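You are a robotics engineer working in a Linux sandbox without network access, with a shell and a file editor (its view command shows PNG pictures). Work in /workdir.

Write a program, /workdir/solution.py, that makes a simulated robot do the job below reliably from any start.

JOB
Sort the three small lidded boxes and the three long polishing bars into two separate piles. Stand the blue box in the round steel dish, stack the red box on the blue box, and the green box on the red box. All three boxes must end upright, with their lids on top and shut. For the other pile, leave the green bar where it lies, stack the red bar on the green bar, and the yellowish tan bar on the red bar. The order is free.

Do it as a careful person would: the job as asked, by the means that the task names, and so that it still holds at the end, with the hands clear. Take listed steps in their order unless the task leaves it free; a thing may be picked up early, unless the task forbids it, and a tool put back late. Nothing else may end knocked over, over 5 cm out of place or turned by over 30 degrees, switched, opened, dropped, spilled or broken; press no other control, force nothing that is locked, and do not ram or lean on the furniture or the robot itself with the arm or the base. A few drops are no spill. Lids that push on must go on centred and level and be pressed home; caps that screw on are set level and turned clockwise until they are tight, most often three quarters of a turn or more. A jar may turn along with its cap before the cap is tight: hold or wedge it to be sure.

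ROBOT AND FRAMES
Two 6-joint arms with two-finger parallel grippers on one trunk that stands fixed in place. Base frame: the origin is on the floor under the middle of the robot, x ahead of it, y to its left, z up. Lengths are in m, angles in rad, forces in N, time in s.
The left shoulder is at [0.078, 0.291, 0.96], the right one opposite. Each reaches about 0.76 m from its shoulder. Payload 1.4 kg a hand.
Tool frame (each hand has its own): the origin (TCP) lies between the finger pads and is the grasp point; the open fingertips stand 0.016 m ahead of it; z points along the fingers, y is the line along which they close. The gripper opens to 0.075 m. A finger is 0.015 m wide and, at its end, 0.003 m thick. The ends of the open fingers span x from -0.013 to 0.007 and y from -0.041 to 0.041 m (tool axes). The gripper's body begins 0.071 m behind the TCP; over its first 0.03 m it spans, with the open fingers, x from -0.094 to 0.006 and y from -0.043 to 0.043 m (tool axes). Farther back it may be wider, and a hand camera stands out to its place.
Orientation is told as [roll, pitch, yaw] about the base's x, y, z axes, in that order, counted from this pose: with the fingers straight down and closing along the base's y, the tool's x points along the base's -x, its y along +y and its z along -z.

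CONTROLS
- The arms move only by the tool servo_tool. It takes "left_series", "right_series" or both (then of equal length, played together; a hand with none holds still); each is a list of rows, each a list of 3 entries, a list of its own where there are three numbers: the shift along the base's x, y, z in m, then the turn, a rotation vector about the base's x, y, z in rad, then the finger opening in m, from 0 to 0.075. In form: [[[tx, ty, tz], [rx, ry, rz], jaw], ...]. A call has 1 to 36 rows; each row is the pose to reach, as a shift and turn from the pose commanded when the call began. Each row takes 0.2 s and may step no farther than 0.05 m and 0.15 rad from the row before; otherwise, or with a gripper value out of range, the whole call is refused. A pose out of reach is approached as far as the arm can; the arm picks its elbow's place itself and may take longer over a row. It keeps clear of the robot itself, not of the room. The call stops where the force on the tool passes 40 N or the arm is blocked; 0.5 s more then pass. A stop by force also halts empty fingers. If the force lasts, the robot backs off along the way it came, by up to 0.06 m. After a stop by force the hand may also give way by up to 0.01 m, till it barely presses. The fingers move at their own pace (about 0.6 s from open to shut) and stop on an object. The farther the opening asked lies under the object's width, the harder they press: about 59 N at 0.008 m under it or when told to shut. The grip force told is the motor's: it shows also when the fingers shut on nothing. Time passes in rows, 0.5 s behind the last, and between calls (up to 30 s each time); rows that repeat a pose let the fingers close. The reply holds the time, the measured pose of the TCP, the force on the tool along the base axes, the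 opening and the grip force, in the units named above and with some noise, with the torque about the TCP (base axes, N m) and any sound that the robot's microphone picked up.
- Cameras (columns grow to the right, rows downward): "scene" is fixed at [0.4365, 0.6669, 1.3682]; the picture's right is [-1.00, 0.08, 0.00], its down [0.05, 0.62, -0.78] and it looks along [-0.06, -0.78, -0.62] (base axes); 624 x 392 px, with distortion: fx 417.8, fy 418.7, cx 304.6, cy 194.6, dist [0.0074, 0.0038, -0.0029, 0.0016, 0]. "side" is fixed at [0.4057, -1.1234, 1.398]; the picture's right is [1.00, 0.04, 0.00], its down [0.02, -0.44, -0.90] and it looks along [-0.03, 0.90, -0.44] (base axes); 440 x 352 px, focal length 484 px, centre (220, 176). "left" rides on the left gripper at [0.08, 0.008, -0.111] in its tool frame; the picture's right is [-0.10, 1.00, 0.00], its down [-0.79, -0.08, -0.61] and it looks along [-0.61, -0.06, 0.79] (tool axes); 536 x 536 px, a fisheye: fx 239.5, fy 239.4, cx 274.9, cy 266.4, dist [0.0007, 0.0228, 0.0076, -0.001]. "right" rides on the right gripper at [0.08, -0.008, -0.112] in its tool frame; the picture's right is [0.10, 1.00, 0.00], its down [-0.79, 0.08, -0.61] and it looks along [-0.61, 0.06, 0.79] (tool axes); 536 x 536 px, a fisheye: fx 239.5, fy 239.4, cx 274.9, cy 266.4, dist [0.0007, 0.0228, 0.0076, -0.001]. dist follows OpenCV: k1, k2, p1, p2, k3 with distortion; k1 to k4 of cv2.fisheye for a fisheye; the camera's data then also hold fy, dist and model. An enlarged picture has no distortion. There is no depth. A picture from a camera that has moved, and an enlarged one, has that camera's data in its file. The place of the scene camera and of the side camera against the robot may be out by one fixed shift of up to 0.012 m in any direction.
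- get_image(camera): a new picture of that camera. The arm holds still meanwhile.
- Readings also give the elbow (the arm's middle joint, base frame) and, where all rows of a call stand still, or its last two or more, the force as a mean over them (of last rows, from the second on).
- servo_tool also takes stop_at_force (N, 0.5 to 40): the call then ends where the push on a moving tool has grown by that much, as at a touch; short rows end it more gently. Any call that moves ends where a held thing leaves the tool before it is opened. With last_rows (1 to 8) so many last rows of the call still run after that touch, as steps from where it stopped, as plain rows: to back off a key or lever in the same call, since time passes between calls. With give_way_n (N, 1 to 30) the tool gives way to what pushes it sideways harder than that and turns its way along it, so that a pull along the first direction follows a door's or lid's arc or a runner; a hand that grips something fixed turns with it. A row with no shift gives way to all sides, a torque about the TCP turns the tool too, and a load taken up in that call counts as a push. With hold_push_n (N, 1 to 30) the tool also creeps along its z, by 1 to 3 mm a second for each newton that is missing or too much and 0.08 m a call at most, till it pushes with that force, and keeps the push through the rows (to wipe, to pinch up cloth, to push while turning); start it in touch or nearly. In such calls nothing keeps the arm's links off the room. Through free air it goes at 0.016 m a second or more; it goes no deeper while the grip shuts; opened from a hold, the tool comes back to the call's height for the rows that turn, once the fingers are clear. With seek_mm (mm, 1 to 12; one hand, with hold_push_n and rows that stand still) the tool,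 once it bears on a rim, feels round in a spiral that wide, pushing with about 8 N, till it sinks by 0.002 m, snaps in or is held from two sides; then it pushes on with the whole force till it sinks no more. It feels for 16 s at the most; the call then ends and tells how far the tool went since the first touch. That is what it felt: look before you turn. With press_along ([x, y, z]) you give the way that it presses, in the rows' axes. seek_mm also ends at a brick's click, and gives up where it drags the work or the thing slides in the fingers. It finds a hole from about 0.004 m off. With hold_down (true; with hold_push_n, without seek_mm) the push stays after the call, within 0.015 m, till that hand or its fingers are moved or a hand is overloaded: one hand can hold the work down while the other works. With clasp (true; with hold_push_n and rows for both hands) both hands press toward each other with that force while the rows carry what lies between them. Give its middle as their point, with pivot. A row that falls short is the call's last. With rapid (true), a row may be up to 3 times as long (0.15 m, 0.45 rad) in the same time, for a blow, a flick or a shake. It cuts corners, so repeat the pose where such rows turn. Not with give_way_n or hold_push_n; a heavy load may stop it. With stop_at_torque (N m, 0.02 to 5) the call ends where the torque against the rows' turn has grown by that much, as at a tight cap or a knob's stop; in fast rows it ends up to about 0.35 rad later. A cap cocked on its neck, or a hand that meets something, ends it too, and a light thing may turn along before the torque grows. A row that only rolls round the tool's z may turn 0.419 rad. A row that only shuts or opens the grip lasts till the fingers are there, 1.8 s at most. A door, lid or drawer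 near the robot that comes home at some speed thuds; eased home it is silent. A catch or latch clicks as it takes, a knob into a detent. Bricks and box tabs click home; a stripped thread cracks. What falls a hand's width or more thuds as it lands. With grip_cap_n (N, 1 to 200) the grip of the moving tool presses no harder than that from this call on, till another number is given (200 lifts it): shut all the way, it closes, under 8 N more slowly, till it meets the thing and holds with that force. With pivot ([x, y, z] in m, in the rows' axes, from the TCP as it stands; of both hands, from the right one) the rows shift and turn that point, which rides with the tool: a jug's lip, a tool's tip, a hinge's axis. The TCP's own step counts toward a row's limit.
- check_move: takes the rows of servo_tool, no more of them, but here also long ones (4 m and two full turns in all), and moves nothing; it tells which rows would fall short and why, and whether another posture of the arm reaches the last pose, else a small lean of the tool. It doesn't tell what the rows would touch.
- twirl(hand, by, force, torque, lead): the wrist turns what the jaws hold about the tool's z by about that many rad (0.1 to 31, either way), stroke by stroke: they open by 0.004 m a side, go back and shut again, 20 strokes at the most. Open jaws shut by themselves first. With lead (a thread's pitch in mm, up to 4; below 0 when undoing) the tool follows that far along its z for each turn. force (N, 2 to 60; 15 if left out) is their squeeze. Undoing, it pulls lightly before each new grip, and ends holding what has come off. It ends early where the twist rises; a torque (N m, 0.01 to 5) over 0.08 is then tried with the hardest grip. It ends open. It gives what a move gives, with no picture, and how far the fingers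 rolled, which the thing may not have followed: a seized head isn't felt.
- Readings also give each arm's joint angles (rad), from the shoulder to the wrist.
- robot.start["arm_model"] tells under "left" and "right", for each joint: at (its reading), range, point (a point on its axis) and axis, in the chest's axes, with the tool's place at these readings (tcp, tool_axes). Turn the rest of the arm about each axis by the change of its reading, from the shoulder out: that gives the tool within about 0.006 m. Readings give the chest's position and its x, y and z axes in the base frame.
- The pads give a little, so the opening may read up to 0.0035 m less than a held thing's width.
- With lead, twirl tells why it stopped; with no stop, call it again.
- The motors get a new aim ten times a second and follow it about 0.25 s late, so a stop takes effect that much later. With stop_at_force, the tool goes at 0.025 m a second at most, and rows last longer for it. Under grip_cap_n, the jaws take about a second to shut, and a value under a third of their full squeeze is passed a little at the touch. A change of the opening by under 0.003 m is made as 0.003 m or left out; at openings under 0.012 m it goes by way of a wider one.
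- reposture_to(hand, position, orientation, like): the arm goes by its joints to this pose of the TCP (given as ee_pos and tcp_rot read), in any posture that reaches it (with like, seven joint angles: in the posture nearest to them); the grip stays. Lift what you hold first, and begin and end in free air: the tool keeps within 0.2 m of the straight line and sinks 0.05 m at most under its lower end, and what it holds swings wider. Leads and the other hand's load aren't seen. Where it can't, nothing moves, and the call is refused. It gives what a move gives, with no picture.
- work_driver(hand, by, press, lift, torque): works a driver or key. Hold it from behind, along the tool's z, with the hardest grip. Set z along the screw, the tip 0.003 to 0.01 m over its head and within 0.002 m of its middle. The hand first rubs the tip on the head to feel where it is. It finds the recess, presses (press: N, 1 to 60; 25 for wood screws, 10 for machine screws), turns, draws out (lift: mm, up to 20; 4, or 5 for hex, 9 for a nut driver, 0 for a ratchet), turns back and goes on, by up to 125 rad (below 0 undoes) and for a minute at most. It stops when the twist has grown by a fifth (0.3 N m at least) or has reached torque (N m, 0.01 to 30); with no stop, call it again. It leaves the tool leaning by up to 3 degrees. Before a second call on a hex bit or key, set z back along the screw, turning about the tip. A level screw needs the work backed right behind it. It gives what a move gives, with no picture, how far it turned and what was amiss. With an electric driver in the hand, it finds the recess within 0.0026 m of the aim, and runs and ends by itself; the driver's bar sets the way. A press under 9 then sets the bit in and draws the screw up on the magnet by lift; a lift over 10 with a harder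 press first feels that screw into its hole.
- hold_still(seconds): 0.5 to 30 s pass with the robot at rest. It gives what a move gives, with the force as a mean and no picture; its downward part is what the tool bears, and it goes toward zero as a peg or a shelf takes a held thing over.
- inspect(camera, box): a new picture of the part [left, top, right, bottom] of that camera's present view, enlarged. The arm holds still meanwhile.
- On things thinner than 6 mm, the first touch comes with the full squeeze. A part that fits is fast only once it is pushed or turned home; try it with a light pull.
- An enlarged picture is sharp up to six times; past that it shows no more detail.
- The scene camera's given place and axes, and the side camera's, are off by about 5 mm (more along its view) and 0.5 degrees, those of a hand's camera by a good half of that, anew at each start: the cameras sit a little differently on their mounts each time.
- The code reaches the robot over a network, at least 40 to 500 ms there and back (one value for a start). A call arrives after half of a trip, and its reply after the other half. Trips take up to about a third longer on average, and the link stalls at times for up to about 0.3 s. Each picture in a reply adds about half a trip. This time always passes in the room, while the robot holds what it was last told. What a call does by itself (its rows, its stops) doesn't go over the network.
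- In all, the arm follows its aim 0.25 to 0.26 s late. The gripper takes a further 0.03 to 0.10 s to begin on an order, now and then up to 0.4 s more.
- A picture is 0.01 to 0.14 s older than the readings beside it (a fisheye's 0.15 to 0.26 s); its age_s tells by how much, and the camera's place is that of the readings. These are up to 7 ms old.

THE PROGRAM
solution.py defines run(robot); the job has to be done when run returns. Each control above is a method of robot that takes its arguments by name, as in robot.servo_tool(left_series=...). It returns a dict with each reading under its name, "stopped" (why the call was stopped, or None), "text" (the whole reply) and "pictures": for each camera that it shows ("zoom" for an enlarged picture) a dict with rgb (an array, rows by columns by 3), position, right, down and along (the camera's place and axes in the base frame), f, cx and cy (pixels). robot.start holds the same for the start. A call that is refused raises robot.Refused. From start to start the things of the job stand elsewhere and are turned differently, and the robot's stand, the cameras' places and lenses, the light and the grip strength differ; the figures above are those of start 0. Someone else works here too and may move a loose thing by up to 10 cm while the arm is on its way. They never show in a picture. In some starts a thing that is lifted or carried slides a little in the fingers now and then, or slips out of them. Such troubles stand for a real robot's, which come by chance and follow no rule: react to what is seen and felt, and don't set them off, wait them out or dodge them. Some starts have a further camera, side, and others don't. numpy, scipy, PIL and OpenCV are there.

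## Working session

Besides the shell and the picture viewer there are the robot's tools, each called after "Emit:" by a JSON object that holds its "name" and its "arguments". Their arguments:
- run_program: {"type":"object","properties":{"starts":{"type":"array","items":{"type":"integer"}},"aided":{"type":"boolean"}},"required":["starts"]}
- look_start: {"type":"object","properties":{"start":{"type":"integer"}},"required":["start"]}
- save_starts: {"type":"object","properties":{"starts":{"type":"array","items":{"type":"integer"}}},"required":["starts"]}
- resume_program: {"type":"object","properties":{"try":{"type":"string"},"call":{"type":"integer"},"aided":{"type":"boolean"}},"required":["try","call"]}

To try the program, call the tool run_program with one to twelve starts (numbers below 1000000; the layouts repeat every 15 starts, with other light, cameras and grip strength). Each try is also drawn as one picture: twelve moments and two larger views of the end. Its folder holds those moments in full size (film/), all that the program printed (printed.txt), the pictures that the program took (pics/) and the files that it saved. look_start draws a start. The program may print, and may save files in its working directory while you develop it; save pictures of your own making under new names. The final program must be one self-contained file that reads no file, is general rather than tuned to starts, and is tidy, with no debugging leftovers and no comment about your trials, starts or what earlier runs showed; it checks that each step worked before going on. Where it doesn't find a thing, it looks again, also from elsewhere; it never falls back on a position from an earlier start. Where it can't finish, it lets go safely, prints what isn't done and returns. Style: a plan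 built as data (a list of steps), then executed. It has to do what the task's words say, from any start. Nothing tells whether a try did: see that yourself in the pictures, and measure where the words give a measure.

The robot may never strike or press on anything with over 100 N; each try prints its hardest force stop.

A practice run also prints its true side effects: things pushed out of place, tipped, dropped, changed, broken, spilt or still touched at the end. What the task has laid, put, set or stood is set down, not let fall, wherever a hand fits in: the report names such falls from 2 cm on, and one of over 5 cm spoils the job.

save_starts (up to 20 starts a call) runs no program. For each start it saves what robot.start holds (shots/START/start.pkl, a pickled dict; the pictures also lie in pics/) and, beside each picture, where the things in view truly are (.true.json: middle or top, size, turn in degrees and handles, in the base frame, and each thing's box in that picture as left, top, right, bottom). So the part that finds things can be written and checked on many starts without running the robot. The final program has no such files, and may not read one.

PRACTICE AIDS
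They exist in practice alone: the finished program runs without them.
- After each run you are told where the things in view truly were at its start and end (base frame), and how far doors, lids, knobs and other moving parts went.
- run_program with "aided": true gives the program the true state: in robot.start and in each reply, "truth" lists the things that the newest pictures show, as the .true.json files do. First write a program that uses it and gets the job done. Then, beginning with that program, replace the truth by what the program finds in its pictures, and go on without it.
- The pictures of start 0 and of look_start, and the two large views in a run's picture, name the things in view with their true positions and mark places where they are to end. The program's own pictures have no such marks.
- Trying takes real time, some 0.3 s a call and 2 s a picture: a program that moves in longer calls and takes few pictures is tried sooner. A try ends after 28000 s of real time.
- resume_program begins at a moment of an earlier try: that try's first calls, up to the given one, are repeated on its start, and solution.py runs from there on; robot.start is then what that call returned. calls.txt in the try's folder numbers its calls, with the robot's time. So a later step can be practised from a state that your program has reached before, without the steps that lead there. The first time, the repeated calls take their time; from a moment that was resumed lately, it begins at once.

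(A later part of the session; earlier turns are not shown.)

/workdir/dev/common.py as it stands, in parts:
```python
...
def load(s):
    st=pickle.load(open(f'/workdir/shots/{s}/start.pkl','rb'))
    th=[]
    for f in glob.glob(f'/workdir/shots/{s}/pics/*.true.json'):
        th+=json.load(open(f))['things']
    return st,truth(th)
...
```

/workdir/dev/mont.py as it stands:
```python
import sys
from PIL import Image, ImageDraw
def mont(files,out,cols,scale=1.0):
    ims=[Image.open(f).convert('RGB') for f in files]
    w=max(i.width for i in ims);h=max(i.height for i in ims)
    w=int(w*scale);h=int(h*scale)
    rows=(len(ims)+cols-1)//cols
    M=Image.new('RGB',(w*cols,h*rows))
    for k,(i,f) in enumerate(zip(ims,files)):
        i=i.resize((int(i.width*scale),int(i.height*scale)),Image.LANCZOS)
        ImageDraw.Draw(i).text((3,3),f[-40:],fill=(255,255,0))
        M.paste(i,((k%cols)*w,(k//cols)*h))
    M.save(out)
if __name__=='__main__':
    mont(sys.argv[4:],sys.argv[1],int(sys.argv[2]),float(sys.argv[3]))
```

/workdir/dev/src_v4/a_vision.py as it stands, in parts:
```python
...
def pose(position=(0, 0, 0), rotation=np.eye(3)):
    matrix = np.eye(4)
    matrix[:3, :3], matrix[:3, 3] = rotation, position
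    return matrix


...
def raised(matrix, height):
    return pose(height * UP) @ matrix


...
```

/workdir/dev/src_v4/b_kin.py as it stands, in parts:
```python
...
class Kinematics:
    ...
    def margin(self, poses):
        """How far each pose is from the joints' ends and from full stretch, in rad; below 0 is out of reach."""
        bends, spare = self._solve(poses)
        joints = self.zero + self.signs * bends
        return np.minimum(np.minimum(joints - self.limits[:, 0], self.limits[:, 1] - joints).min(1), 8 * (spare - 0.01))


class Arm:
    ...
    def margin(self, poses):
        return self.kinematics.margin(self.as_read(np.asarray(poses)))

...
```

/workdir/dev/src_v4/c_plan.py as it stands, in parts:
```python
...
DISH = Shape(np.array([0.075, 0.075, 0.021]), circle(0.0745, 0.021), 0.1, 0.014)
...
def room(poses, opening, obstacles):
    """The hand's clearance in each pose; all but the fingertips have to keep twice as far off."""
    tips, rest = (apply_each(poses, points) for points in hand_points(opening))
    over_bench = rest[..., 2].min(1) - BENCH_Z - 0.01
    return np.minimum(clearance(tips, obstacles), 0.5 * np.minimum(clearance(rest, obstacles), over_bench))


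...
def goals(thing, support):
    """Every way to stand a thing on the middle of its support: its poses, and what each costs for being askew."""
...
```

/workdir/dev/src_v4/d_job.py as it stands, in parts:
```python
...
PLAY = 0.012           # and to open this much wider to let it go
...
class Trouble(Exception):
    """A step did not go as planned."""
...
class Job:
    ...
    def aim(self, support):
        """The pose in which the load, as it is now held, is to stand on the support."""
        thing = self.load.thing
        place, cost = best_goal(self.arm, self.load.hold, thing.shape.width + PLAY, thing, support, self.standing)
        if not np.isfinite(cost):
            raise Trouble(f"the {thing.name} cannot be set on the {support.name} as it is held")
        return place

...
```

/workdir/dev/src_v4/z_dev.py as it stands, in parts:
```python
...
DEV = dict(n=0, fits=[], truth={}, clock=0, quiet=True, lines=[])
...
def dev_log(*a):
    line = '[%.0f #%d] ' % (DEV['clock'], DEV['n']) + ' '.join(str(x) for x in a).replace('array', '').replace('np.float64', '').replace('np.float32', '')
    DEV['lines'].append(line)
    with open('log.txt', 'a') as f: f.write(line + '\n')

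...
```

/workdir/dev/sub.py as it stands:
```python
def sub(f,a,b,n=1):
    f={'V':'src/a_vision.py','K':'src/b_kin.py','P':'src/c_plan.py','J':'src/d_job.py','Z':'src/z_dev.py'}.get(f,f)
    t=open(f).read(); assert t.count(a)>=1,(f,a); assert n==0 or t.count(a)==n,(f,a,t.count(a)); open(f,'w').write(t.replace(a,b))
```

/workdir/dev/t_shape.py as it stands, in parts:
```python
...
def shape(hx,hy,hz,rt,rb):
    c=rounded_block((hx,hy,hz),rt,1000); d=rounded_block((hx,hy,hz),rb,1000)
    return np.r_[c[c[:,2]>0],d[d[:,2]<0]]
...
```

```bash
cd /workdir && python - <<'E'
exec(open('dev/sub.py').read())
sub('J','''        if not np.isfinite(cost):
            raise Trouble(f"the {thing.name} cannot''','''        if not np.isfinite(cost):
            dev_aim(self, support)  #DEV
            raise Trouble(f"the {thing.name} cannot''')
open('src/z_dev.py','a').write('''
def dev_aim(job, support):
    thing, arm = job.load.thing, job.arm
    places, askew = goals(thing, support)
    others = [other for other in job.standing if other not in (thing, support) or other.shape is DISH]
    P = places @ job.load.hold
    dev_log('AIM pitch %.0f' % np.degrees(np.arccos(-job.load.hold[2, 2])), 'margin', np.minimum(arm.margin(P), arm.margin(raised(P, support.shape.rim + 0.015))).round(2).tolist(), 'room', (room(P, thing.shape.width + PLAY - 0.004, others) * 1000).round().tolist())
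    dev_log('   things', [(t.name, t.pose[:3, 3].round(3).tolist()) for t in job.standing])
''')
E
python dev/build.py
```

```text
(no output)
```

Emit:
{"name": "run_program", "arguments": {"starts": [101,103,105,100], "aided": true}}

```text
start 101: the program ran to its end; ended at 434 s after 207 calls; force stops 0; side effects: none; picture: runs/023_start101/film.png
truly, at the start (base frame, m): ring box middle [0.356, -0.039, 0.77], turned -126.0 degrees; steel parts dish middle [0.52, 0.002, 0.781], turned -174.0 degrees; ring box middle [0.377, 0.046, 0.77], turned -72.0 degrees; blue ring box lid middle [0.356, -0.039, 0.791], turned to -0.0 degrees (shut 0.0, open 95.0); ring box middle [0.415, 0.25, 0.77], turned -43.0 degrees; red ring box lid middle [0.377, 0.046, 0.791], turned to -0.0 degrees (shut 0.0, open 95.0); red rouge bar middle [0.405, -0.153, 0.772], turned 95.0 degrees; green compound bar middle [0.495, -0.245, 0.772], turned -167.0 degrees; new tan compound bar middle [0.402, -0.243, 0.772], turned -158.0 degrees; green ring box lid middle [0.415, 0.25, 0.791], turned to -0.0 degrees (shut 0.0, open 95.0); mid-size patterned cast silver ring middle [0.62, 0.228, 0.77], turned 174.0 degrees; small cast silver signet ring middle [0.616, 0.266, 0.768], turned -119.0 degrees; casting dish middle [0.635, 0.25, 0.769], turned 94.0 degrees; small narrow plain cast silver ring middle [0.654, 0.218, 0.768], turned -27.0 degrees; mid-size cast silver signet ring middle [0.653, 0.251, 0.769], turned 40.0 degrees; large wide plain cast silver ring middle [0.648, 0.283, 0.769], turned 107.0 degrees
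truly, at the end (base frame, m): ring box middle [0.521, 0.002, 0.784], turned -169.0 degrees; steel parts dish middle [0.52, 0.002, 0.781], turned -174.0 degrees; ring box middle [0.525, 0.008, 0.821], turned -80.0 degrees; blue ring box lid middle [0.521, 0.003, 0.805], turned to -0.0 degrees (shut 0.0, open 95.0); ring box middle [0.528, 0.003, 0.858], turned -94.0 degrees; red ring box lid middle [0.525, 0.007, 0.842], turned to -0.0 degrees (shut 0.0, open 95.0); red rouge bar middle [0.497, -0.243, 0.796], turned -166.0 degrees; green compound bar middle [0.495, -0.245, 0.772], turned -167.0 degrees; new tan compound bar middle [0.491, -0.243, 0.82], turned -166.0 degrees
truly, parts that move: blue ring box lid turns from 0 (shut) to 95 (open) degrees: -0 at the start, -0 to -0 on the way, -0 at the end; red ring box lid turns from 0 (shut) to 95 (open) degrees: -0 at the start, -0 to -0 on the way, -0 at the end; green ring box lid turns from 0 (shut) to 95 (open) degrees: -0 at the start, -0 to -0 on the way, -0 at the end; sanding spindle turns from 0 (shut) to 360 (open) degrees: 0 at the start, 0 to 0 on the way, 0 at the end
clock 432.8 pictures 71 real 293

start 103: the program ran to its end; ended at 403 s after 215 calls; force stops 0; side effects: none; picture: runs/023_start103/film.png
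truly, at the start (base frame, m): ring box middle [0.298, -0.04, 0.77], turned -145.0 degrees; steel parts dish middle [0.48, -0.01, 0.781], turned 90.0 degrees; ring box middle [0.321, 0.14, 0.77], turned -80.0 degrees; blue ring box lid middle [0.298, -0.04, 0.791], turned to -0.0 degrees (shut 0.0, open 95.0); ring box middle [0.396, 0.226, 0.77], turned -133.0 degrees; red ring box lid middle [0.321, 0.14, 0.791], turned to -0.0 degrees (shut 0.0, open 95.0); red rouge bar middle [0.356, -0.148, 0.772], turned 1.0 degrees; green compound bar middle [0.478, -0.22, 0.772], turned -112.0 degrees; new tan compound bar middle [0.399, -0.358, 0.772], turned -132.0 degrees; green ring box lid middle [0.396, 0.226, 0.791], turned to -0.0 degrees (shut 0.0, open 95.0); mid-size patterned cast silver ring middle [0.57, 0.228, 0.77], turned 174.0 degrees; small cast silver signet ring middle [0.566, 0.266, 0.768], turned -119.0 degrees; casting dish middle [0.585, 0.25, 0.769], turned 94.0 degrees; small narrow plain cast silver ring middle [0.604, 0.218, 0.768], turned -27.0 degrees; mid-size cast silver signet ring middle [0.603, 0.251, 0.769], turned 40.0 degrees; large wide plain cast silver ring middle [0.598, 0.283, 0.769], turned 107.0 degrees
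truly, at the end (base frame, m): ring box middle [0.48, -0.01, 0.784], turned 90.0 degrees; steel parts dish middle [0.48, -0.01, 0.781], turned 90.0 degrees; ring box middle [0.482, -0.009, 0.821], turned -92.0 degrees; blue ring box lid middle [0.481, -0.01, 0.805], turned to -0.0 degrees (shut 0.0, open 95.0); ring box middle [0.483, -0.01, 0.858], turned -92.0 degrees; red ring box lid middle [0.482, -0.009, 0.842], turned to -0.0 degrees (shut 0.0, open 95.0); red rouge bar middle [0.478, -0.22, 0.796], turned -112.0 degrees; green compound bar middle [0.478, -0.22, 0.772], turned -112.0 degrees; new tan compound bar middle [0.476, -0.221, 0.82], turned -112.0 degrees
truly, parts that move: blue ring box lid turns from 0 (shut) to 95 (open) degrees: -0 at the start, -0 to 0.5 on the way, -0 at the end; red ring box lid turns from 0 (shut) to 95 (open) degrees: -0 at the start, -0 to -0 on the way, -0 at the end; green ring box lid turns from 0 (shut) to 95 (open) degrees: -0 at the start, -0 to 0.1 on the way, -0 at the end; sanding spindle turns from 0 (shut) to 360 (open) degrees: 0 at the start, 0 to 0 on the way, 0 at the end
clock 402.0 pictures 75 real 274

start 105: the program ran to its end; ended at 438 s after 264 calls; force stops 0; side effects: none; picture: runs/023_start105/film.png
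truly, at the start (base frame, m): ring box middle [0.409, 0.021, 0.77], turned 159.0 degrees; steel parts dish middle [0.579, 0.063, 0.781], turned 5.0 degrees; ring box middle [0.424, 0.109, 0.77], turned -23.0 degrees; blue ring box lid middle [0.409, 0.021, 0.791], turned to -0.0 degrees (shut 0.0, open 95.0); ring box middle [0.523, 0.28, 0.77], turned -85.0 degrees; red ring box lid middle [0.424, 0.109, 0.791], turned to -0.0 degrees (shut 0.0, open 95.0); red rouge bar middle [0.414, -0.073, 0.772], turned 73.0 degrees; green compound bar middle [0.571, -0.155, 0.772], turned 140.0 degrees; new tan compound bar middle [0.418, -0.336, 0.772], turned -43.0 degrees; green ring box lid middle [0.523, 0.28, 0.791], turned to -0.0 degrees (shut 0.0, open 95.0); mid-size patterned cast silver ring middle [0.67, 0.278, 0.77], turned 174.0 degrees
truly, at the end (base frame, m): ring box middle [0.581, 0.062, 0.784], turned -118.0 degrees; steel parts dish middle [0.579, 0.063, 0.781], turned 5.0 degrees; ring box middle [0.582, 0.058, 0.821], turned -115.0 degrees; blue ring box lid middle [0.58, 0.062, 0.805], turned to -0.0 degrees (shut 0.0, open 95.0); ring box middle [0.583, 0.055, 0.858], turned -115.0 degrees; red ring box lid middle [0.582, 0.058, 0.842], turned to -0.0 degrees (shut 0.0, open 95.0); red rouge bar middle [0.568, -0.156, 0.796], turned 141.0 degrees; green compound bar middle [0.571, -0.155, 0.772], turned 140.0 degrees; new tan compound bar middle [0.57, -0.152, 0.82], turned -40.0 degrees
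truly, parts that move: blue ring box lid turns from 0 (shut) to 95 (open) degrees: -0 at the start, -0 to -0 on the way, -0 at the end; red ring box lid turns from 0 (shut) to 95 (open) degrees: -0 at the start, -0 to -0 on the way, -0 at the end; green ring box lid turns from 0 (shut) to 95 (open) degrees: -0 at the start, -0 to 0.1 on the way, -0 at the end; sanding spindle turns from 0 (shut) to 360 (open) degrees: 0 at the start, 0 to 0 on the way, 0 at the end
Stacking the red box: lost sight of the red box.
clock 436.9 pictures 85 real 315

start 100: the program ran to its end; ended at 360 s after 216 calls; force stops 0; side effects: none; picture: runs/023_start100/film.png
truly, at the start (base frame, m): ring box middle [0.397, -0.035, 0.77], turned 10.0 degrees; steel parts dish middle [0.58, -0.01, 0.781], turned 90.0 degrees; ring box middle [0.429, 0.072, 0.77], turned 135.0 degrees; blue ring box lid middle [0.397, -0.035, 0.791], turned to -0.0 degrees (shut 0.0, open 95.0); ring box middle [0.485, 0.164, 0.77], turned 59.0 degrees; red ring box lid middle [0.429, 0.072, 0.791], turned to -0.0 degrees (shut 0.0, open 95.0); red rouge bar middle [0.468, -0.154, 0.772], turned -169.0 degrees; green compound bar middle [0.525, -0.178, 0.772], turned 176.0 degrees; new tan compound bar middle [0.374, -0.242, 0.772], turned 172.0 degrees; green ring box lid middle [0.485, 0.164, 0.791], turned to -0.0 degrees (shut 0.0, open 95.0); mid-size patterned cast silver ring middle [0.67, 0.228, 0.77], turned 174.0 degrees; small cast silver signet ring middle [0.666, 0.266, 0.768], turned -119.0 degrees; casting dish middle [0.685, 0.25, 0.769], turned 94.0 degrees; small narrow plain cast silver ring middle [0.704, 0.218, 0.768], turned -27.0 degrees; mid-size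 cast silver signet ring middle [0.703, 0.251, 0.769], turned 40.0 degrees; large wide plain cast silver ring middle [0.698, 0.283, 0.769], turned 107.0 degrees
truly, at the end (base frame, m): ring box middle [0.58, -0.013, 0.784], turned -64.0 degrees; steel parts dish middle [0.58, -0.01, 0.781], turned 90.0 degrees; ring box middle [0.583, -0.012, 0.821], turned 117.0 degrees; blue ring box lid middle [0.58, -0.013, 0.805], turned to -0.0 degrees (shut 0.0, open 95.0); ring box middle [0.585, -0.015, 0.858], turned 41.0 degrees; red ring box lid middle [0.583, -0.012, 0.842], turned to -0.0 degrees (shut 0.0, open 95.0); red rouge bar middle [0.525, -0.178, 0.796], turned -4.0 degrees; green compound bar middle [0.525, -0.178, 0.772], turned 176.0 degrees; new tan compound bar middle [0.523, -0.176, 0.82], turned 176.0 degrees
truly, parts that move: blue ring box lid turns from 0 (shut) to 95 (open) degrees: -0 at the start, -0 to -0 on the way, -0 at the end; red ring box lid turns from 0 (shut) to 95 (open) degrees: -0 at the start, -0 to -0 on the way, -0 at the end; green ring box lid turns from 0 (shut) to 95 (open) degrees: -0 at the start, -0 to -0 on the way, -0 at the end; sanding spindle turns from 0 (shut) to 360 (open) degrees: 0 at the start, 0 to 0 on the way, 0 at the end
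clock 359.9 pictures 77 real 287
```

```bash
cd /workdir && ls runs/022_start103/pics | tail -62 | grep png | tr '\n' ' '; echo; grep -c "" runs/022_start101/calls.txt; grep -n "get_image" runs/022_start101/calls.txt | tail -8;  ls runs/022_start101/pics | grep png | tail -32 | tr '\n' ' '
```

```text
186_left.png 187_zoom.png 191_left.png 192_zoom.png 195_zoom.png 200_zoom.png 203_zoom.png 205_zoom.png 208_zoom.png 210_zoom.png 213_left.png 214_zoom.png 216_zoom.png 221_left.png 222_zoom.png 236_left.png 237_zoom.png 240_left.png 241_zoom.png 246_zoom.png 251_zoom.png 254_zoom.png 256_zoom.png 258_zoom.png 260_zoom.png 264_left.png 265_zoom.png 270_zoom.png 274_zoom.png 285_zoom.png 290_zoom.png 
246
122:122 247.2 s get_image
126:126 254.5 s get_image
146:146 287.6 s get_image
170:170 346.9 s get_image
190:190 384.1 s get_image
202:202 421.2 s get_image
206:206 430.5 s get_image
227:227 468.5 s get_image
176_zoom.png 179_right.png 180_zoom.png 183_zoom.png 188_zoom.png 198_zoom.png 206_left.png 207_zoom.png 210_zoom.png 215_zoom.png 218_zoom.png 220_zoom.png 223_zoom.png 225_zoom.png 228_left.png 229_zoom.png 242_left.png 243_zoom.png 246_left.png 247_zoom.png 251_zoom.png 254_zoom.png 256_zoom.png 259_zoom.png 261_zoom.png 263_zoom.png 265_zoom.png 269_left.png 270_zoom.png 275_zoom.png 285_zoom.png 289_zoom.png 
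```

```bash
cd /workdir && P=runs/022_start103/pics; Q=runs/022_start101/pics; python dev/mont.py /tmp/m.png 5 0.55 $P/203_zoom.png $P/210_zoom.png $P/213_left.png $P/216_zoom.png $P/221_left.png $Q/218_zoom.png $Q/223_zoom.png $Q/225_zoom.png $Q/228_left.png $Q/229_zoom.png; for f in $P/213_left $P/221_left $Q/228_left $P/264_left $Q/269_left; do python -c "
import json,numpy as np;j=json.load(open('$f.json'));print(np.round(j['position'],3),np.round(j['along'],2),np.round(j['right'],2))"; done
```

```text
[0.367 0.043 0.992] [ 0.86 -0.05 -0.51] [0.08 1.   0.04]
[0.492 0.118 0.981] [ 0.25 -0.87 -0.42] [0.96 0.16 0.24]
[0.472 0.141 0.957] [ 0.64 -0.7  -0.32] [0.74 0.67 0.04]
[0.355 0.045 0.96 ] [ 0.93 -0.08 -0.35] [0.11 0.99 0.07]
[0.474 0.13  0.957] [ 0.63 -0.71 -0.32] [0.76 0.65 0.04]
```

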